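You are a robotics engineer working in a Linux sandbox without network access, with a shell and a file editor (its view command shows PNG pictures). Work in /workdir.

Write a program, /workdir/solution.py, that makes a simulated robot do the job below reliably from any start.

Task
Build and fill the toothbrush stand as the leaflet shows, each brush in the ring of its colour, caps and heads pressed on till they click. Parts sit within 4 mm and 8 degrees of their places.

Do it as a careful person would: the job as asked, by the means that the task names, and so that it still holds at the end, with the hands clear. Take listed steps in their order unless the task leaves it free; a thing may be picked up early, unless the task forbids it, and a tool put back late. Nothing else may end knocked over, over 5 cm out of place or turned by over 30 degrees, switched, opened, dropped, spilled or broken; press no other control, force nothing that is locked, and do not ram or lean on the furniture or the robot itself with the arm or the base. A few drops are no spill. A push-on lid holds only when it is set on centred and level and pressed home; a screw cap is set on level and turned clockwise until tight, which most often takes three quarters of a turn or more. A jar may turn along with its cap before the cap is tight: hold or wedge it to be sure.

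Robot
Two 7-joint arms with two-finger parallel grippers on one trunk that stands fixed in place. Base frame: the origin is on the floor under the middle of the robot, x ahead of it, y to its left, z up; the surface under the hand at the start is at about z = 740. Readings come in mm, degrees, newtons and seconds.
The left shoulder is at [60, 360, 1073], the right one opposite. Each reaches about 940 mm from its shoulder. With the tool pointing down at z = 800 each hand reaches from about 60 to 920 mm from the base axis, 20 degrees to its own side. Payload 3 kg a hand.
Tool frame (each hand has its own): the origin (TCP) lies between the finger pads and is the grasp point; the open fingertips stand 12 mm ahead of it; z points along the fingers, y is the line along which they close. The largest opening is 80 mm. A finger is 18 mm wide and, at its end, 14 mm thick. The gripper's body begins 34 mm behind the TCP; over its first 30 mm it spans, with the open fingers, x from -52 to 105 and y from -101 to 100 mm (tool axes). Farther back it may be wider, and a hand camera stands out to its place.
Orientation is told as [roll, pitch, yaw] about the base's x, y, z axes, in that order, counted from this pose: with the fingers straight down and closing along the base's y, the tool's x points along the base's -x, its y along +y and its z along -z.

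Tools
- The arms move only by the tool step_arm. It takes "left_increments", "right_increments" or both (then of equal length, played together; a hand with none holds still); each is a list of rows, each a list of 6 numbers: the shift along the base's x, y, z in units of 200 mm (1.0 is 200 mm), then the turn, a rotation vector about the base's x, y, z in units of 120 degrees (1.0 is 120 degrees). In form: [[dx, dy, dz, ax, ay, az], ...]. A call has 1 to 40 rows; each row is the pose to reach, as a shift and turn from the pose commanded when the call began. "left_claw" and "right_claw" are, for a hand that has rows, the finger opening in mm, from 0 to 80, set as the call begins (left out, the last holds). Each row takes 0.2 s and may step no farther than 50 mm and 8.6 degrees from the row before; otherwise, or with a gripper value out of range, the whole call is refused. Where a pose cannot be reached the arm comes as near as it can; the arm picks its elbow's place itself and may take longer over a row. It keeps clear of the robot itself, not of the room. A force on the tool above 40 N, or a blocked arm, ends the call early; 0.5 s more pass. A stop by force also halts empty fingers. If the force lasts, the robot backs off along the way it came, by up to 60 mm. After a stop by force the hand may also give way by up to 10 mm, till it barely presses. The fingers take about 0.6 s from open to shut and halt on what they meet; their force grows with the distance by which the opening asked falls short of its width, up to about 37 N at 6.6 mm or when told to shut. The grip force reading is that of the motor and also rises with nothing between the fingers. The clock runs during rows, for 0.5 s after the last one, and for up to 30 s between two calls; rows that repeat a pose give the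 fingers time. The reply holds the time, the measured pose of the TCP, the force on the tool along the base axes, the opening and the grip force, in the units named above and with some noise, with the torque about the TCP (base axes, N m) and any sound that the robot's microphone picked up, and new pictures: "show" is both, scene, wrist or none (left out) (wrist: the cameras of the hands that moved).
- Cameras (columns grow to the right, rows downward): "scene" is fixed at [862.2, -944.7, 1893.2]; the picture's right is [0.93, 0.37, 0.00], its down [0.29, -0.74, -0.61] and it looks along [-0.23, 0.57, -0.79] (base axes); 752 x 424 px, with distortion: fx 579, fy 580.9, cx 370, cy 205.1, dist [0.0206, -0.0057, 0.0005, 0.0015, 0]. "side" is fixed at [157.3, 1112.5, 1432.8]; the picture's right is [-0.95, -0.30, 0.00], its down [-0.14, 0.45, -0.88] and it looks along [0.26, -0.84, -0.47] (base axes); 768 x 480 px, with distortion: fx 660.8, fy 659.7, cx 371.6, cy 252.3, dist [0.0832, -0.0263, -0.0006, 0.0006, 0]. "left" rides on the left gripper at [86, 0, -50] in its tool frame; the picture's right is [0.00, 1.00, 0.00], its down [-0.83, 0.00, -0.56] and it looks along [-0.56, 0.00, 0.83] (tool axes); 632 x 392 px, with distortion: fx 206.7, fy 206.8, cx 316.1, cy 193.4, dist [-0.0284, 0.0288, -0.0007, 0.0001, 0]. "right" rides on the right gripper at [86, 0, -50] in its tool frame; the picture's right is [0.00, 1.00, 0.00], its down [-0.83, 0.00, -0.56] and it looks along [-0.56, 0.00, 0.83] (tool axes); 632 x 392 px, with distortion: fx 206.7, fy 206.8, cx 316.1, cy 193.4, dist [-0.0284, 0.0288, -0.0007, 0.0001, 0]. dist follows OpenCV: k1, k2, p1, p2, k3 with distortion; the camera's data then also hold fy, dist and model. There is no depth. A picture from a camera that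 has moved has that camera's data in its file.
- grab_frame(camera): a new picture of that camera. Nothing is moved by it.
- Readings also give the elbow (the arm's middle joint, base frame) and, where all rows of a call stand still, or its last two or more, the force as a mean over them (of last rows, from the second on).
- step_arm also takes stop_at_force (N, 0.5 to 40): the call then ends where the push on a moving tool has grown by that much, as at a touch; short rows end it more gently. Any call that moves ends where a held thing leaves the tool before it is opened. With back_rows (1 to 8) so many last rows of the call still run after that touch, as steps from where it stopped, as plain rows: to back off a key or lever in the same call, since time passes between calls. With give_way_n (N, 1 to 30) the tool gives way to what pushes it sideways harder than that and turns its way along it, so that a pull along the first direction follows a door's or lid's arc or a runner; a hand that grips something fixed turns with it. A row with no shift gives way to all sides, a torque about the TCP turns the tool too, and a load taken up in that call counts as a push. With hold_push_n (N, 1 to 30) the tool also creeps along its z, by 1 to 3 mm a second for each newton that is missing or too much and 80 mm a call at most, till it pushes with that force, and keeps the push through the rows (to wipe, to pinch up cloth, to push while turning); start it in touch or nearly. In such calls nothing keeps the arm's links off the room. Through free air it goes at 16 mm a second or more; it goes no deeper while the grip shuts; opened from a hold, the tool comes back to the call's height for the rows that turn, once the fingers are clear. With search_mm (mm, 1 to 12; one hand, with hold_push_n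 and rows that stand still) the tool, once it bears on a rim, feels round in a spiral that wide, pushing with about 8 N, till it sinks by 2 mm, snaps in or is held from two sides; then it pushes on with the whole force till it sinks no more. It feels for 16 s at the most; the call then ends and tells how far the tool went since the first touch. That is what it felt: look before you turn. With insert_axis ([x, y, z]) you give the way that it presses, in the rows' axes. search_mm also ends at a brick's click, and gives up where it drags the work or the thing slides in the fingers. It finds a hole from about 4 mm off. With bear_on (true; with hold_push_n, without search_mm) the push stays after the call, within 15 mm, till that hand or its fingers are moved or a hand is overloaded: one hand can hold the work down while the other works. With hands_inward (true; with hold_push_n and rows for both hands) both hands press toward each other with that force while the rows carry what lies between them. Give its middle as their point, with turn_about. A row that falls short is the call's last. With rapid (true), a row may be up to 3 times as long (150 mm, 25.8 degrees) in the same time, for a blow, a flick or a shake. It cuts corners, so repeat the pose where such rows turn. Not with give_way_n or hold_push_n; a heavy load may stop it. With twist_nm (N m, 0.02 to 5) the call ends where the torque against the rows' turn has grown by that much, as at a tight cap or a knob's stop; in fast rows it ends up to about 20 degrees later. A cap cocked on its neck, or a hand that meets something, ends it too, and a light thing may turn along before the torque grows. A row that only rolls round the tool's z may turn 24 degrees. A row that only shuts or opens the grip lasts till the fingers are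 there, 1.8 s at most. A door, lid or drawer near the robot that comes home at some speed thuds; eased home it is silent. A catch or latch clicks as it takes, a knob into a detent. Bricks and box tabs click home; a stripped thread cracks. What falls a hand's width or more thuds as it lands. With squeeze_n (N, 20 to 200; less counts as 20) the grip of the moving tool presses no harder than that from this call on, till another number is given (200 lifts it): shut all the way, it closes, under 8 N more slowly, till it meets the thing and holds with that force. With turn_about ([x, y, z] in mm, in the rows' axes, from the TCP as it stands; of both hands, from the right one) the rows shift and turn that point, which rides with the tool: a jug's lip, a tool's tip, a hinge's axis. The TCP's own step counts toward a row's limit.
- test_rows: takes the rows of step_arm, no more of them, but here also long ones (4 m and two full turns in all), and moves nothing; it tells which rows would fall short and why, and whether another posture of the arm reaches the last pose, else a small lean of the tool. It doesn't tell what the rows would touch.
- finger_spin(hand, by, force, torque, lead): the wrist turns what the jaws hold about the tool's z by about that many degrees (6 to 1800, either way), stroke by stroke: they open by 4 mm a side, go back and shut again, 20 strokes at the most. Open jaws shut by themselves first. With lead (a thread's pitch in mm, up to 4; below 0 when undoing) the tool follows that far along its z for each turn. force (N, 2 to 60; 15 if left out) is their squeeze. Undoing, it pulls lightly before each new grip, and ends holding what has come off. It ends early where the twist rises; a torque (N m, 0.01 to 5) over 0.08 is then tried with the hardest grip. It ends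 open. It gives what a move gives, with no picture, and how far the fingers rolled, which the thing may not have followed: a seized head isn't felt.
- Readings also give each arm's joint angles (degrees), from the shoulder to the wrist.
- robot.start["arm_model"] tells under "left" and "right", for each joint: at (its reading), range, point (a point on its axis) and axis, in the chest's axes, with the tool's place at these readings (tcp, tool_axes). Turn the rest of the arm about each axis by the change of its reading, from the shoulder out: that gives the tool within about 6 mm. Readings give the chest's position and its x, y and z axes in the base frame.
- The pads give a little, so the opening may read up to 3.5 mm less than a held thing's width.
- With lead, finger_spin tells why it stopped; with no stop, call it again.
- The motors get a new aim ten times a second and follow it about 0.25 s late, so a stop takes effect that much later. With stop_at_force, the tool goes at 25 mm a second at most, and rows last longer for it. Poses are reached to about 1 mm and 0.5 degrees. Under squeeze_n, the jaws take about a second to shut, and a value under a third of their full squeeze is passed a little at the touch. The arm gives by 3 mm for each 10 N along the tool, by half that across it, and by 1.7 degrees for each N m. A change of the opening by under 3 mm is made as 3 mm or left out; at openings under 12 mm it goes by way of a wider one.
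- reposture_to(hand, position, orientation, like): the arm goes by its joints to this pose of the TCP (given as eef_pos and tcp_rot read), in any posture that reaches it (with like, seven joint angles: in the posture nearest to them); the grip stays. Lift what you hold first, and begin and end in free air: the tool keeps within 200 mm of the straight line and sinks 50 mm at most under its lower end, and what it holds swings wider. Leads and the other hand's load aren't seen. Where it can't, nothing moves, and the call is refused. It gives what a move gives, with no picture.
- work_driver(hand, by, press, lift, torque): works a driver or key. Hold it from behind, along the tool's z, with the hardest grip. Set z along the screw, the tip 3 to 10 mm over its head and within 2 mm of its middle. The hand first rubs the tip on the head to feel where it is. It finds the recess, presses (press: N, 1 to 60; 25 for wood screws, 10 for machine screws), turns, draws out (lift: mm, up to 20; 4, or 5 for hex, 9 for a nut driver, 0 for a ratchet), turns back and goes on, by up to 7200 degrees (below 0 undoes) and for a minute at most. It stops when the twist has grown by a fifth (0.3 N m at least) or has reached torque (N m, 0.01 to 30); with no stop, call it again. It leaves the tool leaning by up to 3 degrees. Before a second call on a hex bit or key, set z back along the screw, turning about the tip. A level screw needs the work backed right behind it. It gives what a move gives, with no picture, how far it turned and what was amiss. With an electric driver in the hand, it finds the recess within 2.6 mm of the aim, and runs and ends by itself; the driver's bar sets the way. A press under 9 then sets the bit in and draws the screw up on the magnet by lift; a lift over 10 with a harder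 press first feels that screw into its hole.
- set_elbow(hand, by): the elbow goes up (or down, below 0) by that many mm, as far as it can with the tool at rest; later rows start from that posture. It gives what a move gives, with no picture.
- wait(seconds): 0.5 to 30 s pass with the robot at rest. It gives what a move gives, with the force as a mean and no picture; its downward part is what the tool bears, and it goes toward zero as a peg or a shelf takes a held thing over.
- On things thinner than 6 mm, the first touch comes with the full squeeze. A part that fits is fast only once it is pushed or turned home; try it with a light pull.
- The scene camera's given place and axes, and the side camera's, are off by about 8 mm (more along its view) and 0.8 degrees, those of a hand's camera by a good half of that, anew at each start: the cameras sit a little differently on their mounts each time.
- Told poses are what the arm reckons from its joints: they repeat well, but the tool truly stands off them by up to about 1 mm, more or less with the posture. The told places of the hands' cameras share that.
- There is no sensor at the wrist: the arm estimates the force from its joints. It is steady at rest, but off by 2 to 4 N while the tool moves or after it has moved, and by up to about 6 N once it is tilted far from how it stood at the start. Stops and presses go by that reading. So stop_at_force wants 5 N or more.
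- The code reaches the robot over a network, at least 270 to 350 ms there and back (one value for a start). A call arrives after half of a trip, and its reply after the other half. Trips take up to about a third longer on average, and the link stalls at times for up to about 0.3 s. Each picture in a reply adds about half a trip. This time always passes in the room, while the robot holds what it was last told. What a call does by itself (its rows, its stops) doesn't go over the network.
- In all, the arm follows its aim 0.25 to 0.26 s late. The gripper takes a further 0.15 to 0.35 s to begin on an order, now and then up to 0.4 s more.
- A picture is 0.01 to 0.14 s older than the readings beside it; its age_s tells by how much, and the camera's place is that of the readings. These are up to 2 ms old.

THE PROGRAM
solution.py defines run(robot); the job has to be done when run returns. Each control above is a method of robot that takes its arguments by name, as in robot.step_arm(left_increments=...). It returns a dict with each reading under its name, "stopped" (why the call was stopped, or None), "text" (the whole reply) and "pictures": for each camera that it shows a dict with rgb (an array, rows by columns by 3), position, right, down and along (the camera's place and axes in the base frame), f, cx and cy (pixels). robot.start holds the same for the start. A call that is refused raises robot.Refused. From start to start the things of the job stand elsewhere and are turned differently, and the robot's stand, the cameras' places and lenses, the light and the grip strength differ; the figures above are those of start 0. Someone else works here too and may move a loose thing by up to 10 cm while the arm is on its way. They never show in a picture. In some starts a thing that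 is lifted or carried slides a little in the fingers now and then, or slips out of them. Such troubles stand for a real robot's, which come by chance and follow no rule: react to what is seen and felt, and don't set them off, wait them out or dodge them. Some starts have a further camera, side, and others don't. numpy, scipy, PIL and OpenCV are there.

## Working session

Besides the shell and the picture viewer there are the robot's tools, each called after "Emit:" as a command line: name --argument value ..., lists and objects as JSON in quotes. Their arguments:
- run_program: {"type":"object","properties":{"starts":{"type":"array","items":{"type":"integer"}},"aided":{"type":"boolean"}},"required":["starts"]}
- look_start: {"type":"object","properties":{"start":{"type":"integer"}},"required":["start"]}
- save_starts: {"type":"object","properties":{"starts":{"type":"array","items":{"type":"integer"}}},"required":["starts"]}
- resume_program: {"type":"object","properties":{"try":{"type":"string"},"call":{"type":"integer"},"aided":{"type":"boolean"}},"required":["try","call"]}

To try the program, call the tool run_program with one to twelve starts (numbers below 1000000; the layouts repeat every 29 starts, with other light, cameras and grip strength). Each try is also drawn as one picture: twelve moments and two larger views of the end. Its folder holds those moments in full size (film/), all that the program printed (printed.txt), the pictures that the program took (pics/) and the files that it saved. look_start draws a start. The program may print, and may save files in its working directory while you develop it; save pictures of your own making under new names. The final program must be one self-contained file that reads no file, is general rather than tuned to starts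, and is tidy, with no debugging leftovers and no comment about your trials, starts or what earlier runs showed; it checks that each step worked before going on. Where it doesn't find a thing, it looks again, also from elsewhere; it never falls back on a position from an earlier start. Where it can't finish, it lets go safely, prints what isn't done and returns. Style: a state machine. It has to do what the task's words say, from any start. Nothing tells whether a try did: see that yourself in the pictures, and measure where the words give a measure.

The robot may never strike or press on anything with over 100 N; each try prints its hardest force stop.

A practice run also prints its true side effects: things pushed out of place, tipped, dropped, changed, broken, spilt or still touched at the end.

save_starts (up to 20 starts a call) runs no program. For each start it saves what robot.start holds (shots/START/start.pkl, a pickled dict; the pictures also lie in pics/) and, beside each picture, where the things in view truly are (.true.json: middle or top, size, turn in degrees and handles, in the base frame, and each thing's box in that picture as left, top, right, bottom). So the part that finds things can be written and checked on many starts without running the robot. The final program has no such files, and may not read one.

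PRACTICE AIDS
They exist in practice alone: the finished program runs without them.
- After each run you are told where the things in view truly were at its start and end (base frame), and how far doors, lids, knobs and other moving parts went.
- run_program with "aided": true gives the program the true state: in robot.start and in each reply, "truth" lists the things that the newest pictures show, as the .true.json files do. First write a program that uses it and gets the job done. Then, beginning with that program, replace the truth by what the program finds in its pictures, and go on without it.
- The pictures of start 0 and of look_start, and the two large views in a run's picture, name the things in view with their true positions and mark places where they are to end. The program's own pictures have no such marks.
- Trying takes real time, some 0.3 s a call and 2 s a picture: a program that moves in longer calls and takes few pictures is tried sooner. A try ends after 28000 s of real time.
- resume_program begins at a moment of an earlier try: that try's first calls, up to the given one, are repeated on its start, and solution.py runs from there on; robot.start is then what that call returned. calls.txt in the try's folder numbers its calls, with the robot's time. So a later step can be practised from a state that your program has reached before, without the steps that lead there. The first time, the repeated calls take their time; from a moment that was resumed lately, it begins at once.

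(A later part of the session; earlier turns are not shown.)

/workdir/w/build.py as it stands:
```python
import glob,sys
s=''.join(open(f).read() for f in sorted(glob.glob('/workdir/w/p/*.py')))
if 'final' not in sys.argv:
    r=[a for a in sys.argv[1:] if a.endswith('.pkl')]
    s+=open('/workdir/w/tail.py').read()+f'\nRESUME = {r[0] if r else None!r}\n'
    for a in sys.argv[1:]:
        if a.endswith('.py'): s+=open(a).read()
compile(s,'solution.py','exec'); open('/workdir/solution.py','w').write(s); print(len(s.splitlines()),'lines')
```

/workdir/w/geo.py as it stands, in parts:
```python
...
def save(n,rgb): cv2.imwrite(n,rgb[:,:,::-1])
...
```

```bash
cd /workdir/w; cat p/60_job*
```

```text
# ---------------------------------------------------------------------------------- job

Step = collections.namedtuple('Step', 'kind colour place')
# The leaflet's steps in their order, each with the place of the part's foot on the base.
STEPS = ([Step('board', 'white', (x, 40, 8)) for x in (-122, 122)] + [Step('shelf', 'white', (0, 40, 66))]
         + [Step('cap', 'white', (x, 40, 76)) for x in (-122, 122)]
         + [Step(kind, colour, (x, 40, z)) for kind, z in (('handle', 8), ('head', 120)) for colour, x in RINGS.items()]
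         + [Step('timer', 'white', (28, -36, 8)), Step('dispenser', 'white', (-28, -36, 8))]
         + [Step('cup', 'white', (x, -36, 18)) for x in (-96, 96)])
RESTS_ON = {'shelf': 'board', 'cap': 'board', 'handle': 'shelf', 'head': 'handle'}
# Rounds of places to look over the table from: x, y, heading and tilt for the left hand.
OUTLOOKS = (((470, 480, 0, 20), (560, 340, 60, 15), (620, 330, 0, 5), (560, 220, -70, 15), (400, 130, 0, 20)),
            ((420, 560, -40, 15), (660, 480, -30, 0), (640, 100, 20, 0), (380, 60, 50, 20)))
OUTLOOK_HEIGHT = 1090
# Beliefs from which a thing counts as found, and as worth a nearer look.
SURE, LEAD = 0.45, 0.25
MOST_TRIES, MOST_MISSES, MOST_DRAWS = 14, 4, 4


class GiveUp(Exception):
    """The present step cannot be done."""


class Job:
    """The state machine: each state is a method that gives the next state."""

    def __init__(self, robot):
        self.robot = robot
        self.arms = [Arm(robot, name) for name in ('left', 'right')]
        self.unseen = expected_groups()
        self.base = self.unseen[0][0]
        self.scene, self.walls, self.table, self.views = [], [], None, []
        self.placed, self.clicked, self.lost, self.doubted, self.setbacks = {}, set(), [], [], []
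        self.arm, self.step, self.way, self.part, self.trails = self.arms[0], None, None, None, {}
        self.rounds = self.tries = self.misses = self.slides = self.inspections = 0
        self.first_pose, self.draws, self.giving_up = None, MOST_DRAWS, False

    def run(self):
        state = self.survey
        while state:
            try:
                state = state()
            except Slipped:
                state = self.slipped
            except (Blocked, self.robot.Refused):
                state = self.back_off
            except GiveUp:
                state = self.give_up

    # ------------------------------------------------------------------- moving

    @property
    def obstacles(self):
        return self.scene + self.walls

    def count_try(self):
        self.tries += 1
        if self.tries > MOST_TRIES:
            raise GiveUp

    def go(self, goal, look=False, claw=None):
        return self.arm.move(*self.arm.route(goal, self.obstacles, claw), look=look, claw=claw)

    def park(self):
        self.go(self.arm.home)
        self.arm.untwist()

    def use(self, arm):
        """Changes to that arm, after taking the other out of its way."""
        if arm is not self.arm:
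            self.park()
            self.arm = arm

    # ------------------------------------------------------------------ looking

    def look_over_table(self):
        """Views of the whole table, from both hands."""
        views, outlooks = [], OUTLOOKS[self.rounds % len(OUTLOOKS)]
        self.rounds += 1
        for arm in self.arms:
            arm.move(arm.pose.raised(max(0, OUTLOOK_HEIGHT - arm.pose.p[2])), claw=None if arm.part else 80)
        self.arms[1].move(self.arms[1].home)
        for arm in self.arms:
            for x, y, yaw, tilt in outlooks:
                arm.raise_elbow()
                with contextlib.suppress(Blocked):
                    views.append(arm.move(Pose((x, arm.side * y, OUTLOOK_HEIGHT), stance(arm.side * yaw, tilt)), look=True))
            arm.move(arm.home)
            arm.untwist()
        return views

    def look_round(self, point, distance, tilts):
        """Views of a point from headings well apart, with about these tilts of the tool."""
        arm, views = self.arm, []
        for tilt in tilts:
            arm.raise_elbow()
            tools = [tool for tool in arm.viewpoints(point, distance, tilt, self.obstacles)
                     if all(abs(wrap(heading(tool) - heading(view.tool))) > 65 for view in views)]
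            for tool in tools[:8]:
                if arm.can_follow(arm.route(tool, self.obstacles, 80)):
                    views.append(self.go(tool, look=True, claw=None if arm.part else 80))
                    break
        return views

    def look_at(self, thing, distance, tilts):
        """Views of a thing from the hand that is better placed for it."""
        if not self.arm.part:
            self.use(min(self.arms, key=lambda arm: length(thing.centre - arm.shoulder) - 80 * (arm is self.arm)))
        return self.look_round(thing.centre, distance, tilts)

    def calibrate(self, groups):
        wholes = [as_one(group) for group in groups]
        adjust(self.views, dict.fromkeys(wholes, STANDING), wholes, (7, 5, 4, 3, 2, 1.5), calibrate=True)
        for group, whole in zip(groups, wholes):
            group[0].carry_to(whole.pose)

    def track(self, views, thing, freedom=None, reaches=(5, 3, 2, 1.5)):
        """Refits a thing that should be near its known pose, and tells whether it may be there."""
        start = thing.pose
        if freedom is None:
            freedom = ASKEW if thing.height is None else CLOSE_UP
            thing.level()
        adjust(views, {thing: freedom}, self.scene, reaches)
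        share, count = quality(views, thing, self.scene)
        seen = share >= 0.4 or share >= 0.25 and coverage(views, thing, self.scene) > 0.8
        if not seen or count < 12:
            thing.pose = start
        return seen or count < 12

    def track_stand(self):
        """Refits the base and what the present part goes on to. Tells whether the base is still there."""
        for anchor in (thing for thing in self.base.group if thing.kind in ('base', 'shelf')):
            start = anchor.pose
            if quality(self.views, anchor, self.scene)[1] < 80:
                continue
            if self.track(self.views, anchor, STAND) or self.track(self.views, anchor, STANDING, (20, 12, 8, 5, 3, 2)):
                pose, anchor.pose = anchor.pose, start
                for thing in self.base.group:
                    if thing is anchor or thing.height > anchor.height:
                        thing.pose = pose * start.inverse() * thing.pose
            elif anchor is self.base:
                self.lost.append(anchor)
                return False
        for guide in self.guides():
            if guide.kind != 'shelf' and quality(self.views, guide, self.scene)[1] > 20:
                self.track(self.views, guide, GUIDED)
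        return True

    def notice_moves(self):
        """Counts as lost, once each, the loose parts that the last view should show and does not."""
        for thing in self.scene:
            if thing.kind in HANDLING and len(thing.group) == 1 and thing not in (self.part, *self.lost, *self.doubted):
                if is_gone(self.views[-1], thing, self.scene):
                    self.lost.append(thing)
                    self.doubted.append(thing)

    def admit(self, group):
        """Takes a group of things that has been seen for the first time into the scene."""
        self.unseen.remove(group)
        self.scene += [thing for thing in group if thing not in self.scene]
        for kind in ('handle', 'head') if group[0].kind == 'rack' else ():
            assign_colours(self.views, [thing for thing in group if thing.kind == kind], self.scene)

    def seek(self, reach, least):
        """Looks in the views for the first lost thing, that far round its last place. Gives the belief
        in what it finds, and moves the thing there if that is at least so high."""
        thing = self.lost[0]
        group, is_part = thing.group, thing.kind in HANDLING

        def window(middle):
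            return np.clip([middle[:2] - reach, middle[:2] + reach], self.table.low - 30, self.table.high + 30)

        if len(group) > 1 and group is not self.base.group or not is_part:
            share, pose = search_group(self.views, group, self.scene, *window(group[0].pose.p))
            if share > (SURE if is_part else least):
                group[0].carry_to(pose)
            if not is_part or belief(self.views, thing, self.scene) > 0.6:
                return share
        hints = [thing.pose, thing.origin] if thing.origin else [thing.pose]
        if thing in self.spare_parts():
            hints += [self.seat().raised(height) for height in (0, 5, HANDLING[thing.kind].entry)]
        share, pose = locate(self.views, thing, self.scene, *window(thing.centre), hints)
        if share > least:
            thing.join([])
            thing.pose, thing.height = pose, None
        return share

    # -------------------------------------------------------- the present step

    def spare_parts(self):
        """The parts that the present step could use."""
        return [thing for thing in self.scene if self.step and (thing.kind, thing.colour) == self.step[:2]
                and thing not in self.placed.values()]

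    def guides(self):
        """The placed parts that the present part goes on to."""
        kind, _, (x, _, _) = self.step
        return [part for step, part in self.placed.items() if step.kind == RESTS_ON.get(kind)
                and ('shelf' in (kind, step.kind) or step.place[0] == x)]

    def seat(self):
        """The pose in which the present step's part is to end."""
        seat, guides = self.base.pose * Pose(self.step.place), self.guides()
        if not guides:
            return seat
        if self.step.kind == 'handle':
            points = guides[0].pose.apply([(self.step.place[0], 0, 10)])
        else:
            points = np.array([guide.pose.apply((0, 0, guide.solids[-1 if guide.kind == 'board' else -2].z1))
                               for guide in guides])
        yaw = seat.yaw
        if len(points) == 2:
            yaw += wrap(np.degrees(np.arctan2(*(points[1] - points[0])[1::-1])) - yaw, 180)
        rise = np.mean([guide.pose.p[2] - guide.height for guide in guides])
        return upright(*points.mean(0)[:2], TABLE + self.step.place[2] + rise, yaw)

    def in_seat(self, part, height=0.0):
        """Whether a part stands in the present step's seat, or no more than height over it."""
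        error, symmetry = self.seat().inverse() * part.pose, HANDLING[part.kind].symmetry
        turned = 0 if symmetry is ANY_WAY else min(abs(wrap(error.yaw - spin)) for spin in symmetry)
        return length(error.p - np.clip(error.p[2], 0, height) * UP) < 3.2 and error.lean < 6 and turned < 5

    def target(self):
        end = self.way.end
        return self.seat() * Pose(R=turn('z', end.spin)) if self.way.to_seat else end.pose

    @property
    def entry(self):
        return HANDLING[self.part.kind].entry if self.way.to_seat else 0

    @property
    def clicks(self):
        return HANDLING[self.part.kind].clicks and self.way.to_seat

    def tool_for(self, height):
        """The tool's pose that has the held part at this height over its target."""
        return self.target().raised(height) * self.arm.in_hand.inverse()

    def height(self):
        return self.part.pose.p[2] - self.target().p[2]

    def headroom(self, tool):
        """How far the tool has to rise for the fingers to be over the part."""
        return self.part.points[:, 2].max() - tool.p[2] + finger_drop(tool.R) + 2

    # ------------------------------------------------- states: finding the things

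    def survey(self):
        self.views += self.look_over_table()
        return self.identify

    def identify(self):
        """Finds the things in the survey's views: first large ones, which calibrate the cameras."""
        self.table = Table(self.views)
        low, high = self.table.low + 20, self.table.high - 20
        self.walls = [Thing('wall', upright(high[0] + 80, 0, TABLE), solids=[box(0, 700, 50, 900, 'grey')])]
        if self.base not in self.scene:
            for group in self.unseen[:3]:
                group[0].carry_to(search_group(self.views, group, self.scene, low, high)[1])
            self.calibrate(self.unseen[:3])
        for group in list(self.unseen):
            share, pose = search_group(self.views, group, self.scene, low, high)
            group[0].carry_to(pose)
            if share > SURE:
                self.admit(group)
        self.table = Table(self.views, self.scene)
        if self.unseen and self.rounds < len(OUTLOOKS):
            return self.survey
        if self.base not in self.scene:
            raise GiveUp
        return self.refine

    def refine(self):
        """Calibrates both cameras on near views of the base."""
        for arm in self.arms[::-1]:
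            self.use(arm)
            self.views += self.look_round(self.base.pose.p, 230, (20, 20, 20, 20))
        self.calibrate([thing.group for thing in self.scene if thing is thing.group[0] and thing.kind != 'leaflet'])
        self.first_pose = self.base.pose
        self.lost = [group[0] for group in self.unseen if group[0].kind != 'leaflet']
        self.scene += [member for thing in self.lost for member in thing.group]
        return self.next_step

    def draw_near(self):
        """Slides the base nearer if it lies at the very end of the arms' reach."""
        for way in drawings(self.arms, self.base, self.first_pose, self.obstacles):
            arm, tool = way.arm, self.base.pose * way.grip.pose
            self.use(arm)
            if arm.can_follow(arm.route(tool.raised(50), self.obstacles) + [tool, way.end.pose * way.grip.pose]):
                self.draws -= 1
                self.lost.insert(0, self.base)
                if self.track([self.go(tool.raised(50), True, way.opening)], self.base, STAND):
                    arm.feel(self.base.pose * way.grip.pose, 10, 3.0)
                    if not arm.stopped:
                        arm.grip(0)
                        if abs(arm.opening - way.grip.width) < 5:
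                            arm.feel(arm.pose.shifted((way.end.pose.p - self.base.pose.p) * (1, 1, 0)), 20, 2.5)
                        arm.grip(way.opening)
                    arm.move(arm.pose.raised(60))
                return self.next_step
        self.draws = 0
        return self.next_step

    def find(self):
        """Looks for a lost thing round the place where it was last thought to be."""
        thing = self.lost[0]
        self.count_try()
        self.views = self.look_at(thing, 320, (20, 5, 20))
        if thing.kind in HANDLING:
            self.trails.setdefault(thing, thing.pose)
            return self.examine if self.seek(230, LEAD) > LEAD else self.scan
        if self.seek(160, SURE) <= SURE:
            return self.scan
        if self.lost.pop(0).group in self.unseen:
            self.admit(thing.group)
        return self.next_step

    def scan(self):
        """Looks for a lost thing on the whole table."""
        self.views = self.look_over_table()
        self.seek(2000, 0.1)
        return self.find

    def examine(self):
        """Looks closely at a part from all round, to see how it stands or lies."""
        part = self.lost[0]
        self.views = self.look_at(part, 200, (5, -12, 20, -12))
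        share = self.seek(50 + part.radius, LEAD)
        if share > LEAD and part.height is None:
            orient(self.views, part, self.scene)
            share = belief(self.views, part, self.scene)
        if share <= SURE:
            if self.tries % 3 == 2:
                return self.scan
            part.pose = self.trails.get(part, part.pose) if self.tries % 3 == 0 else part.pose
            return self.find
        self.trails.pop(self.lost.pop(0), None)
        return self.next_step

    # ------------------------------------------------------ states: doing a step

    def next_step(self):
        """Ticks off a part that is in its seat and goes on with what is most urgent."""
        if self.giving_up:
            return self.finish
        if self.lost:
            return self.find
        if self.arm.part:
            return self.carry
        if self.draws:
            return self.draw_near
        for part in self.spare_parts():
            if part in self.clicked or (self.in_seat(part) and not HANDLING[part.kind].clicks):
                part.join(self.base.group)
                part.height, self.placed[self.step] = TABLE + self.step.place[2], part
                break
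        step = next((step for step in STEPS if step not in self.placed), None)
        if step is None:
            return self.inspect if self.inspections < 2 else self.finish
        if step != self.step:
            self.step, self.tries, self.setbacks = step, 0, []
        return self.plan

    def plan(self):
        """Picks the part, the arm and the grip for the present step."""
        self.count_try()
        self.arm.raise_elbow()
        if self.arm.is_twisted:
            self.park()
        for thing in self.base.group:
            thing.level()

        def cost(way):
            yaw = heading(way.part.pose * way.grip.pose)
            return way.cost + 8 * sum(arm is way.arm and abs(wrap(yaw - tried)) < 25 for arm, tried in self.setbacks)

        parts = [part for part in self.spare_parts() if self.in_seat(part, HANDLING[part.kind].entry)] or self.spare_parts()
        for way in sorted(ways_to_seat(self.arms, parts, self.seat(), self.obstacles, self.table), key=cost):
            pick, place = way.part.pose * way.grip.pose, way.end.pose * way.grip.pose
            self.use(way.arm)
            over = [tool.raised(max(pick.p[2], place.p[2]) + 100 - tool.p[2]) for tool in (pick, place)]
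            if self.arm.can_follow(self.arm.route(over[0], self.obstacles) + [pick] + over + [place]):
                self.way, self.part = way, way.part
                return self.approach
        if length(self.arm.pose.p - self.arm.home.p) < 20:
            raise GiveUp
        self.park()
        return self.plan

    def approach(self):
        """Comes down over the part, measuring it on the way."""
        part, self.views = self.part, []
        for gap in (60, 8):
            tool = part.pose * self.way.grip.pose
            goal = tool.raised(self.headroom(tool) + gap)
            self.views.append(self.arm.move(goal, look=True) if self.views else self.go(goal, True, self.way.opening))
            if not self.track(self.views, part):
                self.lost.append(part)
            self.notice_moves()
            if self.lost:
                return self.next_step
        return self.grasp

    def grasp(self):
        """Lowers the fingers round the part, shuts them and measures how it sits between them."""
        arm, part, over = self.arm, self.part, self.arm.pose
        tool = part.pose * self.way.grip.pose
        arm.move(Pose((*tool.p[:2], over.p[2] - 4), tool.R))
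        arm.feel(tool, 10, 3.5)
        if not arm.stopped:
            self.views.append(arm.look())
            if self.track(self.views[-1:], part) and self.track(self.views, part):
                view = arm.grip(0, look=True)
                if abs(arm.opening - self.way.grip.width) < 5:
                    adjust([view], {part: (0.1, 2, 0.03, 0.3, 0.05, 1)}, self.scene, frame=arm.pose)
                    self.scene.remove(part)
                    part.join([])
                    arm.hold(part)
                    self.misses = self.slides = 0
                    return self.lower if self.clicks and self.in_seat(part, self.entry - 3) else self.carry
                arm.grip(self.way.opening)
        self.setbacks.append((arm, heading(tool)))
        self.lost.append(part)
        arm.move(Pose((*arm.pose.p[:2], over.p[2] + 40), over.R))
        return self.next_step

    def carry(self):
        if self.way.to_seat and crowding(self.tool_for(0), self.way.opening, self.obstacles) == np.inf:
            return self.set_down
        self.views = [self.go(self.tool_for(self.entry + 40), look=True)]
        if self.way.to_seat:
            return self.align
        self.arm.move(self.tool_for(14))
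        return self.lower

    def align(self):
        """Brings the part down towards its counterpart, measuring both on the way."""
        arm = self.arm
        for gap in (24, 9):
            if not self.track_stand():
                return self.next_step
            self.views.append(arm.move(self.tool_for(self.entry + gap), look=True))
            pose = self.slides < 3 and shifted_in_hand(self.views[-2:], self.scene, self.misses > 0)
            if pose and self.part.kind == 'cap':
                if self.tries < 6:
                    return self.set_down
            elif pose:
                self.part.pose, arm.in_hand = pose, arm.pose.inverse() * pose
                self.slides += 1
                return self.carry
        return self.insert if self.track_stand() else self.next_step

    def insert(self):
        """Brings the part to rest just over the way in, as often as it takes to be exact."""
        arm, goal, error = self.arm, self.tool_for(self.entry + 2), np.zeros(3)
        for allowed in (0.35, 0.4, 0.45, 0.55, 0.7):
            aim = goal.shifted(error / 2)
            arm.call([aim.shifted((2.5, 2.5, 5))] + [aim.raised(height) for height in (4, 3, 2, 1, 0)], stop_at_force=12)
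            if arm.stopped or arm.pose.p[2] > aim.p[2] + 2:
                return self.missed
            error = (self.part.pose.p - self.target().p) * (1, 1, 0)
            if length(error) < allowed:
                break
        return self.lower

    def lower(self):
        """Lowers the part till it bears on something, and a little harder if it sticks on its way in."""
        arm = self.arm
        arm.feel(arm.pose.raised(-self.height() - (7 if self.way.to_seat else 13)), 8, 1.2 if self.entry < 30 else 2.0)
        if not self.way.to_seat:
            return self.release
        if self.clicks:
            return self.press if self.height() < self.entry - 2.5 else self.missed
        if 2.5 < self.height() < self.entry - 0.8:
            arm.feel(arm.pose.raised(-self.height() - 9), 15, 1.2)
        return self.release if self.height() < min(self.entry, 10) - 3.5 else self.missed

    def missed(self):
        """The part stands on a rim: by turns it is measured anew and feels for the way in."""
        arm, height = self.arm, self.height()
        self.misses, self.slides = self.misses + 1, 0
        if self.misses > MOST_MISSES:
            return self.set_down
        if self.misses % 2 == 0:
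            arm.call([arm.pose] * 3, hold_push_n=10, search_mm=3, insert_axis=[0, 0, -1])
            if self.height() < height - 1.8:
                return self.lower
        self.views = [arm.move(arm.pose.raised(self.entry + 40 - self.height()), look=True, step=15)]
        return self.align

    def press(self):
        """Presses a cap or a head on till it clicks."""
        for force, depth in ((26, 14), (34, 24)):
            if not self.arm.heard_click:
                self.arm.feel(self.arm.pose.raised(-max(0, self.height()) - depth), force, 1.0)
        return self.release

    def push_home(self):
        """Presses with shut fingertips on a cap that sits on its pin but has not clicked."""
        arm, top = self.arm, self.part.pose.apply((0, 0, self.part.skeleton[:, 2].max()))
        axes = arm.pose.R
        tool = Pose(top - axes @ (FINGER_HALF_WIDTH * np.clip(-12 * axes[2, 0], -1, 1), 0, FINGER_TIP), axes)
        arm.grip(0)
        arm.move(tool.raised(20), tool.raised(6), step=15)
        arm.feel(tool.raised(-22), 32, 1.0)
        if arm.heard_click or length(arm.pose.p - tool.p) < 4:
            self.clicked.add(self.part)
        arm.move(tool.raised(50), step=15)
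        return self.next_step

    def set_down(self):
        """Chooses a bare place for the held part, so that it can be taken anew."""
        arm, part = self.arm, self.part
        self.count_try()
        arm.move(arm.pose.raised(np.clip(self.entry + 40 - self.height(), 0, 120)), step=15)
        grip = Grip(arm.in_hand.inverse(), self.way.grip.width, 0)
        ends = table_ends(part, free_spots(part, [arm], self.obstacles, self.table), self.obstacles, self.table)
        for way in best(transfers([arm], part, [grip], ends, self.obstacles), count=40):
            if arm.can_follow(arm.route(way.end.pose * grip.pose, self.obstacles)):
                self.way = way
                return self.carry
        raise GiveUp

    def release(self):
        arm, part, target = self.arm, self.part, self.target()
        if self.clicks and arm.heard_click:
            self.clicked.add(part)
        arm.grip(self.way.opening)
        part.pose, part.height = target, None
        self.scene.append(part)
        return self.verify

    def verify(self):
        """Draws the hand off the part and checks where the part has stayed."""
        arm, part = self.arm, self.part
        over = arm.pose.raised(self.headroom(arm.pose))
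        self.views = [arm.move(over.raised(gap), look=True, step=15) for gap in (6, 50)]
        self.notice_moves()
        if not self.way.to_seat:
            part.pose = part.pose.raised(TABLE - part.points[:, 2].min())
            if part.origin.lean < TOPPLED and self.track(self.views, part, STANDING) \
                    and belief(self.views, part, self.scene) > SURE:
                part.height = TABLE
                return self.next_step
            self.lost.insert(0, part)
            return self.finish if self.giving_up else self.examine
        self.track_stand()
        part.pose = self.target()
        if part not in self.clicked:
            if not self.track(self.views, part, LET_GO):
                self.lost.append(part)
            elif part.kind == 'cap' and self.in_seat(part, 4):
                return self.push_home
        return self.next_step

    def inspect(self):
        """Looks round the finished stand and takes up again any step whose part has left it."""
        self.inspections += 1
        self.views = self.look_at(self.base, 330, (5, -12, 5))
        if self.track_stand():
            for step, part in list(self.placed.items()):
                if part not in self.clicked and quality(self.views, part, self.scene)[1] > 40 \
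                        and coverage(self.views, part, self.scene) < 0.2:
                    del self.placed[step]
                    self.step, self.tries = step, 0
                    self.lost.append(part)
        return self.next_step if self.lost else self.finish

    # ----------------------------------------------------------- states: trouble

    def slipped(self):
        """The part has fallen out of the fingers."""
        part = self.part
        part.pose, part.height = upright(*part.centre[:2], TABLE, part.pose.yaw), None
        self.scene.append(part)
        self.lost.insert(0, part)
        self.arm.move(self.arm.pose.raised(60), claw=self.way.opening)
        self.robot.wait(seconds=3)
        return self.next_step

    def back_off(self):
        """The arm was held up: it rises and tries again."""
        arm = self.arm
        if arm.part and self.clicks and arm.heard_click:
            return self.release
        self.setbacks.append((arm, heading(arm.pose)))
        with contextlib.suppress(Blocked, self.robot.Refused):
            arm.move(arm.corner(arm.pose.raised(40), 0)[-1])
            arm.raise_elbow()
        self.count_try()
        if not self.first_pose:
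            return self.refine if self.base in self.scene else self.survey
        return self.set_down if arm.part else self.next_step

    def give_up(self):
        """Sets down what the hand holds, or failing that lowers it on to whatever is under it."""
        arm, first = self.arm, not self.giving_up
        self.giving_up, self.tries = True, 0
        if arm.part and first:
            return self.set_down
        if arm.part:
            with contextlib.suppress(Slipped, Blocked, self.robot.Refused):
                arm.feel(arm.pose.raised(TABLE - 5 - arm.part.points[:, 2].min()), 8, 4.0)
                arm.grip(self.way.opening)
                arm.move(arm.pose.raised(120))
        return self.finish

    def finish(self):
        """Takes the hand away and tells what is not done."""
        try:
            self.go(self.arm.home)
        except (Slipped, Blocked, self.robot.Refused):
            print('A hand could not be taken back to its place.')
        missing = [str(Thing(step.kind, Pose(), step.colour)) for step in STEPS if step not in self.placed]
        print(f'Not done: {", ".join(missing)}.' if missing else 'The stand is built and filled.')


def run(robot):
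    Job(robot).run()
```

```bash
cd /workdir; cat > w/endpics.py <<'E'
import sys,glob
from PIL import Image, ImageDraw
runs=[r for a in sys.argv[1:] for r in sorted(glob.glob('/workdir/runs/'+a))]
W,H=400,300
im=Image.new('RGB',(W*3,H*len(runs)))
for i,r in enumerate(runs):
    ps=sorted(p for p in glob.glob(r+'/pics/*.png') if 'left' in p or 'right' in p)[-3:]
    for j,p in enumerate(ps):
        a=Image.open(p).crop((196,90,436,270)).resize((W,H),Image.LANCZOS)
        ImageDraw.Draw(a).text((4,4),r.split('/')[-1],fill='yellow')
        im.paste(a,(W*j,H*i))
im.save('/workdir/w/a.png')
E
python3 w/endpics.py '027_*'; cat w/x_drop.py; cat w/tail.py | head -80
```

```text
# ======================= experiment: let parts fall on purpose
_carry = Job.carry
def carry(self):
    if 'drops' not in _G:
        rng = np.random.default_rng(int(abs(sum(self.robot.start['left_eef_pos']) * 10)) + SEED)
        kinds = rng.choice(KINDS, NDROP, replace=False)
        _G['drops'] = {rng.choice([i for i, s in enumerate(STEPS) if s.kind == k]): rng.uniform(0.15, 0.9) for k in kinds}
    i = STEPS.index(self.step)
    if i in _G['drops'] and self.way.to_seat:
        f = _G['drops'].pop(i); arm = self.arm
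        poses = sum(arm.through(arm.route(self.tool_for(self.entry + 40), self.obstacles), 32, 7.8), [])
        poses = poses[:max(2, int(f * len(poses)))]
        arm.move(*poses[1::3], poses[-1])
        _log('   DROP', self.part, self.part.pose.p); print(f"DROP #{_G['n']} {self.part}", end='; ')
        arm.call([arm.pose.shifted((poses[-1].p - poses[-2].p) * 0.3)] * 2, claw=min(80, arm.opening + 6))
        arm.part = None
        raise Slipped
    return _carry(self)
Job.carry = carry
KINDS = ['board', 'shelf', 'cap', 'handle', 'head', 'timer', 'dispenser', 'cup']; NDROP = 3; SEED = 0


# ======================= development wrapper
import pickle as _pk, time as _tm, traceback as _tb
np.set_printoptions(suppress=True, linewidth=200, precision=1)
_LOG = []; _G = dict(n=0, t=0, job=None, truth=[], views=[])
def _log(*a):
    with open('log.txt', 'a') as f: print(*a, file=f)
def _ps(P): return f'{P.p} y{P.yaw:.1f} l{P.lean:.1f}'
def _snap(j):
    return [(t.kind, t.colour, t.pose.p.copy(), t.pose.R.copy()) for t in j.scene]
_call = Arm.call
def _c(self, poses, look=False, claw=None, **o):
    goal = poses[-1]
    try: r = _call(self, poses, look, claw, **o)
    except Slipped:
        _log('   SLIPPED', self.pose.p, self.opening, self.stopped); raise
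    _log(f"   #{_G['n']} t{r['t']:.0f} {self.name[0]} n{len(poses)} {self.pose.p} h{heading(self.pose):.0f}/{180-self.pose.lean:.0f} e{self.pose.p-goal.p} {length(to_vector(self.pose.R@goal.R.T)):.1f} F{r[self.name+'_wrist_force']} w{self.opening} q3:{self.joints[2]:.0f}",
         o or '', r.get('heard') or '', (self.stopped or '')[15:(260 if 'search_mm' in o else 75)], 'LOOK' if look else '')
    if look:
        v = r['view']; v.n = _G['n']; v.rec = dict(n=_G['n'], hand=self.name, pic={k: x for k, x in r['pictures'][self.name].items() if k != 'rgb'}, p=self.pose.p, R=self.pose.R, w=self.opening, state=_G.get('state'), truth=r.get('truth'),
            mount=self.lens.mount.copy(), hue=self.lens.hue, scene=_snap(_G['job']), q=r[self.name + '_joint angles'], load=[(t.kind, t.colour, t.pose.p.copy(), t.pose.R.copy()) for t in v.load])
        _G['views'].append(v.rec)
    return r
Arm.call = _c
_cf = Arm.can_follow
def _cf2(self, goals):
    r = _cf(self, goals)
    if not r: _log('   cannot follow', self.name, goals[-1].p, round(heading(goals[-1])), _G['last'].get('text', '')[:300].replace('\n', ' | '))
    return r
Arm.can_follow = _cf2
_adjust = adjust
def adjust(views, freedoms, scene, *a, **k):
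    old = {t: t.pose for t in freedoms}
    _adjust(views, freedoms, scene, *a, **k)
    if k.get('calibrate'): _log('  calib', [(x.name, np.round(x.lens.mount, 2).tolist()) for x in _G['job'].arms])
    elif not _G.get('quiet'):
        for t in freedoms:
            q = quality(views, t, scene); ax = views[-1].tool.R
            _log(f'  fit {t} v{len(views)} d(tool){np.round((t.pose.p-old[t].p)@ax,2).tolist()} r{to_vector(t.pose.R@old[t].R.T)@ax} -> {_ps(t.pose)} q{q[0]:.2f}/{q[1]} c{coverage(views,t,scene):.2f}')
_search = search
def search(views, thing, *a, **k):
    q = _G.get('quiet'); _G['quiet'] = True; t0 = _tm.process_time()
    try: r = _search(views, thing, *a, **k)
    finally: _G['quiet'] = q
    _log(f'  search {thing} {r[0]:.2f} {_ps(r[1])} {_tm.process_time()-t0:.1f}s'); return r
def _quiet(f, tell):
    def g(*a, **k):
        q = _G.get('quiet'); _G['quiet'] = True; t0 = _tm.process_time()
        try: r = f(*a, **k)
        finally: _G['quiet'] = q
        tell(r, *a); return r
    return g
def _tell_shift(r, views, *a):
    if r:
        l = views[-1].load[0].pose; ax = stance(heading(views[-1].tool)); _log(f'  SHIFT {(r.p-l.p)@ax} r{to_vector(r.R@l.R.T)@ax}'); print(f"shift #{_G['n']} {views[-1].load[0].kind}", end='; ')
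shifted_in_hand = _quiet(shifted_in_hand, _tell_shift)
locate = _quiet(locate, lambda r, v, t, *a: _log(f'  locate {t} {r[0]:.2f} {_ps(r[1])}'))
orient = _quiet(orient, lambda r, v, t, S: _log(f'  orient {t} {_ps(t.pose)} centre {t.centre} axis {np.round(t.pose.R[:,2],2).tolist()} b{belief(v,t,S):.2f}'))
_STATES = [n for n, f in vars(Job).items() if callable(f) and n not in ('run', '__init__') and f.__code__.co_firstlineno >= Job.survey.__code__.co_firstlineno and f.__code__.co_argcount == 1]
def _wrap(name, f):
    def g(self):
        _G['state'] = name
        extra = ''
        if name == 'approach': w = self.way; extra = f'{w.part} {w.arm.name} cost {w.cost:.1f} spin {w.end.spin} end {w.end.pose.p} tilt {180-(w.part.pose*w.grip.pose).lean:.0f}>{180-(w.end.pose*w.grip.pose).lean:.0f}'
        if name in ('press', 'release', 'missed', 'lower'): extra = f'height {self.height():.1f} err(tool) {(self.part.pose.p-self.target().p)@stance(heading(self.arm.pose))} heard {self.arm.heard_click}'
        if name in ('find', 'examine'): extra = f'{self.lost[0]} {_ps(self.lost[0].pose)}'
        if name == 'insert': extra = f'target {_ps(self.target())}'
        _log(f"== {name} #{_G['n']} {self.step and (self.step.kind, self.step.colour, self.step.place[0])} {extra}")
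        if name in ('missed', 'find', 'scan', 'slipped', 'back_off', 'give_up', 'set_down') or (name == 'plan' and self.tries): print(name, f"#{_G['n']}", self.step and self.step.kind, extra[:12], end='; ')
        if name in ('plan', 'find', 'slipped', 'inspect', 'carry'): _save(self, name)
        return f(self)
    g.__name__ = name
    return g
def _save(j, name):
    import io, os
    class P(_pk.Pickler):
        def persistent_id(s, o):
            if o is j.robot: return 'robot'
            if isinstance(o, View): return 'view'
```

View /workdir/w/a.png

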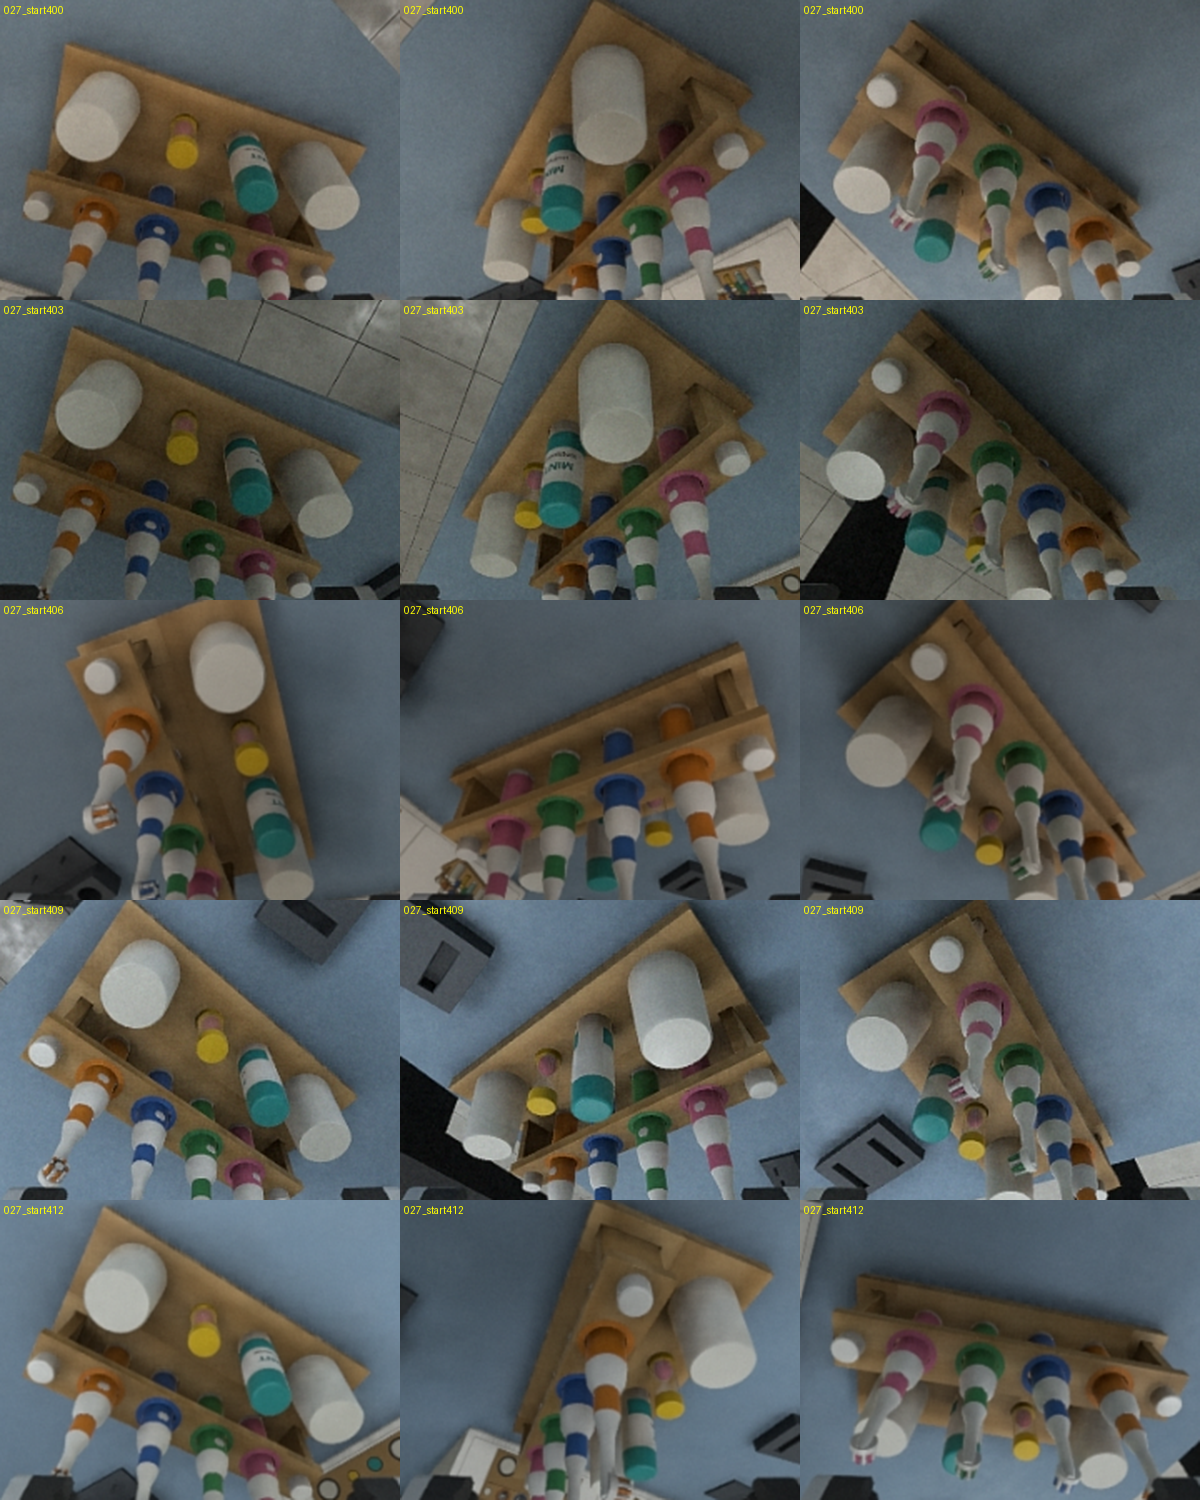

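```bash
cd /workdir/w && cp /workdir/solution.py final_v1.py && python3 build.py && wc -l /workdir/solution.py
```

```text
2135 lines
2135 /workdir/solution.py
```

Emit:
run_program --starts '[413,425,426,430,434,415]'

```text
start 413: the program ran to its end; ended at 1010 s after 391 calls; force stops 0; side effects: none; picture: runs/028_start413/film.png
truly, at the start (base frame, mm): bamboo base middle [808.0, -97.0, 753.0], turned -84.0 degrees; side board middle [667.0, 252.0, 784.0], turned -95.0 degrees; rinsing cup middle [582.0, 25.0, 775.0], turned 85.0 degrees; side board middle [662.0, 192.0, 784.0], turned -95.0 degrees; rinsing cup middle [550.0, 195.0, 775.0], turned 67.0 degrees; brush shelf middle [870.0, 286.0, 762.0], turned -93.0 degrees; pink brush handle middle [769.0, -428.0, 810.0], turned -94.0 degrees; green brush handle middle [776.0, -328.0, 810.0], turned -94.0 degrees; blue brush handle middle [765.0, -477.0, 810.0], turned -94.0 degrees; orange brush handle middle [772.0, -378.0, 810.0], turned -94.0 degrees; toothpaste dispenser middle [538.0, -205.0, 789.0], turned 115.0 degrees; sand timer middle [650.0, 3.0, 774.0], turned 136.0 degrees; pin cap middle [704.0, 81.0, 747.0], turned -28.0 degrees; pin cap middle [668.0, 388.0, 747.0], turned -32.0 degrees; pink brush head middle [722.0, -374.0, 778.0], turned -94.0 degrees; green brush head middle [715.0, -474.0, 778.0], turned -94.0 degrees
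truly, at the end (base frame, mm): bamboo base middle [773.0, -94.0, 753.0], turned -80.0 degrees; side board middle [834.0, -207.0, 787.0], turned -80.0 degrees; rinsing cup middle [721.0, -6.0, 793.0], turned 98.0 degrees; side board middle [792.0, 33.0, 787.0], turned -80.0 degrees; rinsing cup middle [755.0, -194.0, 793.0], turned 69.0 degrees; brush shelf middle [814.0, -87.0, 811.0], turned -80.0 degrees; pink brush handle middle [800.0, -11.0, 812.0], turned -80.0 degrees; green brush handle middle [809.0, -62.0, 812.0], turned -80.0 degrees; blue brush handle middle [817.0, -112.0, 812.0], turned -80.0 degrees; orange brush handle middle [827.0, -165.0, 812.0], turned -80.0 degrees; toothpaste dispenser middle [734.0, -73.0, 797.0], turned 110.0 degrees; sand timer middle [744.0, -128.0, 782.0], turned 138.0 degrees; pin cap middle [834.0, -207.0, 823.0], turned -37.0 degrees; pin cap middle [792.0, 33.0, 823.0], turned -102.0 degrees; pink brush head middle [799.0, -11.0, 892.0], turned -80.0 degrees; green brush head middle [808.0, -62.0, 892.0], turned -80.0 degrees
find #40 None base [807.8 ; plan #76 board ; plan #107 shelf ; back_off #133 cap ; plan #134 cap ; The stand is built and filled.
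| placed 17 calls 391 cpu 116

start 425: the program ran to its end; ended at 1007 s after 391 calls; force stops 0; side effects: none; picture: runs/028_start425/film.png
truly, at the start (base frame, mm): bamboo base middle [709.0, -100.0, 753.0], turned -110.0 degrees; side board middle [617.0, 165.0, 784.0], turned -84.0 degrees; rinsing cup middle [517.0, 120.0, 775.0], turned 89.0 degrees; side board middle [623.0, 106.0, 784.0], turned -84.0 degrees; rinsing cup middle [589.0, 265.0, 775.0], turned 123.0 degrees; brush shelf middle [741.0, 210.0, 762.0], turned -85.0 degrees; pink brush handle middle [725.0, -477.0, 810.0], turned -87.0 degrees; green brush handle middle [720.0, -377.0, 810.0], turned -87.0 degrees; blue brush handle middle [727.0, -527.0, 810.0], turned -87.0 degrees; orange brush handle middle [723.0, -427.0, 810.0], turned -87.0 degrees; toothpaste dispenser middle [514.0, -48.0, 789.0], turned -110.0 degrees; sand timer middle [577.0, -324.0, 774.0], turned 132.0 degrees; pin cap middle [508.0, 205.0, 747.0], turned -49.0 degrees; pin cap middle [608.0, 352.0, 747.0], turned 18.0 degrees; pink brush head middle [672.0, -429.0, 778.0], turned -87.0 degrees; green brush head middle [677.0, -529.0, 778.0], turned -87.0 degrees
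truly, at the end (base frame, mm): bamboo base middle [709.0, -100.0, 753.0], turned -110.0 degrees; side board middle [705.0, -228.0, 787.0], turned -110.0 degrees; rinsing cup middle [643.0, -178.0, 793.0], turned 91.0 degrees; side board middle [788.0, 1.0, 787.0], turned -110.0 degrees; rinsing cup middle [708.0, 2.0, 793.0], turned 135.0 degrees; brush shelf middle [747.0, -114.0, 811.0], turned -110.0 degrees; pink brush handle middle [773.0, -41.0, 812.0], turned -110.0 degrees; green brush handle middle [756.0, -89.0, 812.0], turned -112.0 degrees; blue brush handle middle [738.0, -139.0, 812.0], turned -110.0 degrees; orange brush handle middle [721.0, -187.0, 812.0], turned -110.0 degrees; toothpaste dispenser middle [685.0, -62.0, 797.0], turned -112.0 degrees; sand timer middle [666.0, -115.0, 782.0], turned 19.0 degrees; pin cap middle [705.0, -228.0, 823.0], turned -49.0 degrees; pin cap middle [788.0, 1.0, 823.0], turned -95.0 degrees; pink brush head middle [772.0, -40.0, 892.0], turned -110.0 degrees; green brush head middle [755.0, -89.0, 892.0], turned -110.0 degrees
plan #85 shelf ; find #112 cap cap [607.4 3; plan #127 cap ; The stand is built and filled.
| placed 17 calls 391 cpu 116

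start 426: the program ran to its end; ended at 1011 s after 368 calls; force stops 0; side effects: none; picture: runs/028_start426/film.png
truly, at the start (base frame, mm): bamboo base middle [724.0, 8.0, 753.0], turned 80.0 degrees; side board middle [581.0, 301.0, 784.0], turned -77.0 degrees; rinsing cup middle [569.0, -76.0, 775.0], turned -25.0 degrees; side board middle [594.0, 242.0, 784.0], turned -77.0 degrees; rinsing cup middle [512.0, 84.0, 775.0], turned 176.0 degrees; brush shelf middle [768.0, 352.0, 762.0], turned -84.0 degrees; pink brush handle middle [800.0, -370.0, 810.0], turned -106.0 degrees; green brush handle middle [828.0, -273.0, 810.0], turned -106.0 degrees; blue brush handle middle [786.0, -418.0, 810.0], turned -106.0 degrees; orange brush handle middle [814.0, -322.0, 810.0], turned -106.0 degrees; toothpaste dispenser middle [601.0, -215.0, 789.0], turned -40.0 degrees; sand timer middle [703.0, -173.0, 774.0], turned 101.0 degrees; pin cap middle [486.0, 277.0, 747.0], turned -17.0 degrees; pin cap middle [496.0, 144.0, 747.0], turned 74.0 degrees; pink brush head middle [766.0, -308.0, 778.0], turned -106.0 degrees; green brush head middle [738.0, -404.0, 778.0], turned -106.0 degrees
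truly, at the end (base frame, mm): bamboo base middle [724.0, 8.0, 753.0], turned 80.0 degrees; side board middle [707.0, 135.0, 787.0], turned -100.0 degrees; rinsing cup middle [777.0, 96.0, 793.0], turned -117.0 degrees; side board middle [663.0, -105.0, 787.0], turned -100.0 degrees; rinsing cup middle [742.0, -93.0, 793.0], turned 171.0 degrees; brush shelf middle [685.0, 15.0, 811.0], turned 80.0 degrees; pink brush handle middle [671.0, -61.0, 812.0], turned 80.0 degrees; green brush handle middle [680.0, -11.0, 812.0], turned 78.0 degrees; blue brush handle middle [690.0, 41.0, 812.0], turned 80.0 degrees; orange brush handle middle [698.0, 92.0, 812.0], turned 81.0 degrees; toothpaste dispenser middle [754.0, -25.0, 797.0], turned -41.0 degrees; sand timer middle [764.0, 29.0, 782.0], turned 110.0 degrees; pin cap middle [663.0, -105.0, 823.0], turned 43.0 degrees; pin cap middle [707.0, 135.0, 823.0], turned 67.0 degrees; pink brush head middle [672.0, -61.0, 892.0], turned 79.0 degrees; green brush head middle [681.0, -11.0, 892.0], turned 80.0 degrees
missed #82 shelf height 9.5 e; plan #288 timer ; The stand is built and filled.
| placed 17 calls 368 cpu 153

start 430: the program ran to its end; ended at 910 s after 340 calls; force stops 0; side effects: none; picture: runs/028_start430/film.png
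truly, at the start (base frame, mm): bamboo base middle [630.0, -47.0, 753.0], turned 2.0 degrees; side board middle [595.0, 187.0, 784.0], turned -87.0 degrees; rinsing cup middle [505.0, 251.0, 775.0], turned 50.0 degrees; side board middle [598.0, 127.0, 784.0], turned -87.0 degrees; rinsing cup middle [645.0, 335.0, 775.0], turned 115.0 degrees; brush shelf middle [768.0, 284.0, 762.0], turned -90.0 degrees; pink brush handle middle [679.0, -301.0, 810.0], turned -102.0 degrees; green brush handle middle [699.0, -203.0, 810.0], turned -102.0 degrees; blue brush handle middle [669.0, -350.0, 810.0], turned -102.0 degrees; orange brush handle middle [689.0, -252.0, 810.0], turned -102.0 degrees; toothpaste dispenser middle [772.0, -171.0, 789.0], turned -2.0 degrees; sand timer middle [775.0, -278.0, 774.0], turned 116.0 degrees; pin cap middle [925.0, 289.0, 747.0], turned 106.0 degrees; pin cap middle [739.0, 79.0, 747.0], turned -1.0 degrees; pink brush head middle [640.0, -242.0, 778.0], turned -102.0 degrees; green brush head middle [620.0, -340.0, 778.0], turned -102.0 degrees
truly, at the end (base frame, mm): bamboo base middle [630.0, -47.0, 753.0], turned 2.0 degrees; side board middle [507.0, -10.0, 787.0], turned 2.0 degrees; rinsing cup middle [727.0, -80.0, 793.0], turned 51.0 degrees; side board middle [751.0, -2.0, 787.0], turned -179.0 degrees; rinsing cup middle [536.0, -86.0, 793.0], turned 99.0 degrees; brush shelf middle [629.0, -6.0, 811.0], turned 2.0 degrees; pink brush handle middle [550.0, -8.0, 812.0], turned 2.0 degrees; green brush handle middle [603.0, -8.0, 812.0], turned 1.0 degrees; blue brush handle middle [655.0, -6.0, 812.0], turned 2.0 degrees; orange brush handle middle [707.0, -3.0, 812.0], turned 2.0 degrees; toothpaste dispenser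 middle [604.0, -83.0, 797.0], turned -34.0 degrees; sand timer middle [660.0, -82.0, 782.0], turned 118.0 degrees; pin cap middle [751.0, -2.0, 823.0], turned 77.0 degrees; pin cap middle [507.0, -10.0, 823.0], turned 1.0 degrees; pink brush head middle [550.0, -10.0, 892.0], turned 2.0 degrees; green brush head middle [603.0, -9.0, 892.0], turned 1.0 degrees
The stand is built and filled.
| placed 17 calls 340 cpu 121

start 434: the program ran to its end; ended at 909 s after 340 calls; force stops 0; side effects: none; picture: runs/028_start434/film.png
truly, at the start (base frame, mm): bamboo base middle [683.0, -32.0, 753.0], turned -83.0 degrees; side board middle [665.0, 267.0, 784.0], turned -80.0 degrees; rinsing cup middle [493.0, 94.0, 775.0], turned 33.0 degrees; side board middle [675.0, 208.0, 784.0], turned -80.0 degrees; rinsing cup middle [575.0, 223.0, 775.0], turned -7.0 degrees; brush shelf middle [782.0, 319.0, 762.0], turned -100.0 degrees; pink brush handle middle [813.0, -371.0, 810.0], turned -103.0 degrees; green brush handle middle [835.0, -274.0, 810.0], turned -103.0 degrees; blue brush handle middle [802.0, -420.0, 810.0], turned -103.0 degrees; orange brush handle middle [824.0, -323.0, 810.0], turned -103.0 degrees; toothpaste dispenser middle [596.0, -362.0, 789.0], turned -166.0 degrees; sand timer middle [690.0, -328.0, 774.0], turned 4.0 degrees; pin cap middle [824.0, 149.0, 747.0], turned -121.0 degrees; pin cap middle [516.0, 176.0, 747.0], turned 150.0 degrees; pink brush head middle [775.0, -311.0, 778.0], turned -103.0 degrees; green brush head middle [753.0, -409.0, 778.0], turned -103.0 degrees
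truly, at the end (base frame, mm): bamboo base middle [683.0, -32.0, 753.0], turned -83.0 degrees; side board middle [708.0, 94.0, 787.0], turned -82.0 degrees; rinsing cup middle [660.0, -132.0, 793.0], turned 39.0 degrees; side board middle [739.0, -148.0, 787.0], turned -83.0 degrees; rinsing cup middle [635.0, 59.0, 793.0], turned 47.0 degrees; brush shelf middle [724.0, -26.0, 811.0], turned -83.0 degrees; pink brush handle middle [714.0, 51.0, 812.0], turned -83.0 degrees; green brush handle middle [720.0, 0.0, 812.0], turned -82.0 degrees; blue brush handle middle [727.0, -52.0, 812.0], turned -83.0 degrees; orange brush handle middle [733.0, -104.0, 812.0], turned -83.0 degrees; toothpaste dispenser middle [644.0, -8.0, 797.0], turned -169.0 degrees; sand timer middle [651.0, -64.0, 782.0], turned 31.0 degrees; pin cap middle [708.0, 94.0, 823.0], turned -115.0 degrees; pin cap middle [739.0, -148.0, 823.0], turned 101.0 degrees; pink brush head middle [712.0, 50.0, 892.0], turned -82.0 degrees; green brush head middle [719.0, 0.0, 892.0], turned -83.0 degrees
The stand is built and filled.
| placed 17 calls 340 cpu 111

start 415: the program ran to its end; ended at 883 s after 332 calls; force stops 0; side effects: none; picture: runs/028_start415/film.png
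truly, at the start (base frame, mm): bamboo base middle [521.0, -140.0, 753.0], turned -33.0 degrees; side board middle [454.0, 171.0, 784.0], turned -121.0 degrees; rinsing cup middle [437.0, 260.0, 775.0], turned 94.0 degrees; side board middle [423.0, 119.0, 784.0], turned -121.0 degrees; rinsing cup middle [442.0, 368.0, 775.0], turned -170.0 degrees; brush shelf middle [610.0, 185.0, 762.0], turned -93.0 degrees; pink brush handle middle [646.0, -424.0, 810.0], turned -78.0 degrees; green brush handle middle [625.0, -326.0, 810.0], turned -78.0 degrees; blue brush handle middle [656.0, -473.0, 810.0], turned -78.0 degrees; orange brush handle middle [635.0, -375.0, 810.0], turned -78.0 degrees; toothpaste dispenser middle [395.0, -329.0, 789.0], turned -177.0 degrees; sand timer middle [561.0, -549.0, 774.0], turned -150.0 degrees; pin cap middle [794.0, 87.0, 747.0], turned 70.0 degrees; pin cap middle [385.0, 37.0, 747.0], turned 109.0 degrees; pink brush head middle [586.0, -386.0, 778.0], turned -78.0 degrees; green brush head middle [607.0, -484.0, 778.0], turned -78.0 degrees
truly, at the end (base frame, mm): bamboo base middle [521.0, -140.0, 753.0], turned -33.0 degrees; side board middle [646.0, -173.0, 787.0], turned 147.0 degrees; rinsing cup middle [421.0, -119.0, 793.0], turned -112.0 degrees; side board middle [440.0, -41.0, 787.0], turned -33.0 degrees; rinsing cup middle [582.0, -223.0, 793.0], turned 126.0 degrees; brush shelf middle [543.0, -106.0, 811.0], turned -33.0 degrees; pink brush handle middle [476.0, -65.0, 812.0], turned -31.0 degrees; green brush handle middle [521.0, -92.0, 812.0], turned -31.0 degrees; blue brush handle middle [565.0, -121.0, 812.0], turned -33.0 degrees; orange brush handle middle [608.0, -149.0, 812.0], turned -33.0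 degrees; toothpaste dispenser middle [478.0, -156.0, 797.0], turned -173.0 degrees; sand timer middle [525.0, -186.0, 782.0], turned -153.0 degrees; pin cap middle [646.0, -173.0, 823.0], turned 78.0 degrees; pin cap middle [440.0, -41.0, 823.0], turned 116.0 degrees; pink brush head middle [476.0, -66.0, 892.0], turned -33.0 degrees; green brush head middle [520.0, -93.0, 892.0], turned -33.0 degrees
The stand is built and filled.
| placed 17 calls 332 cpu 110
```

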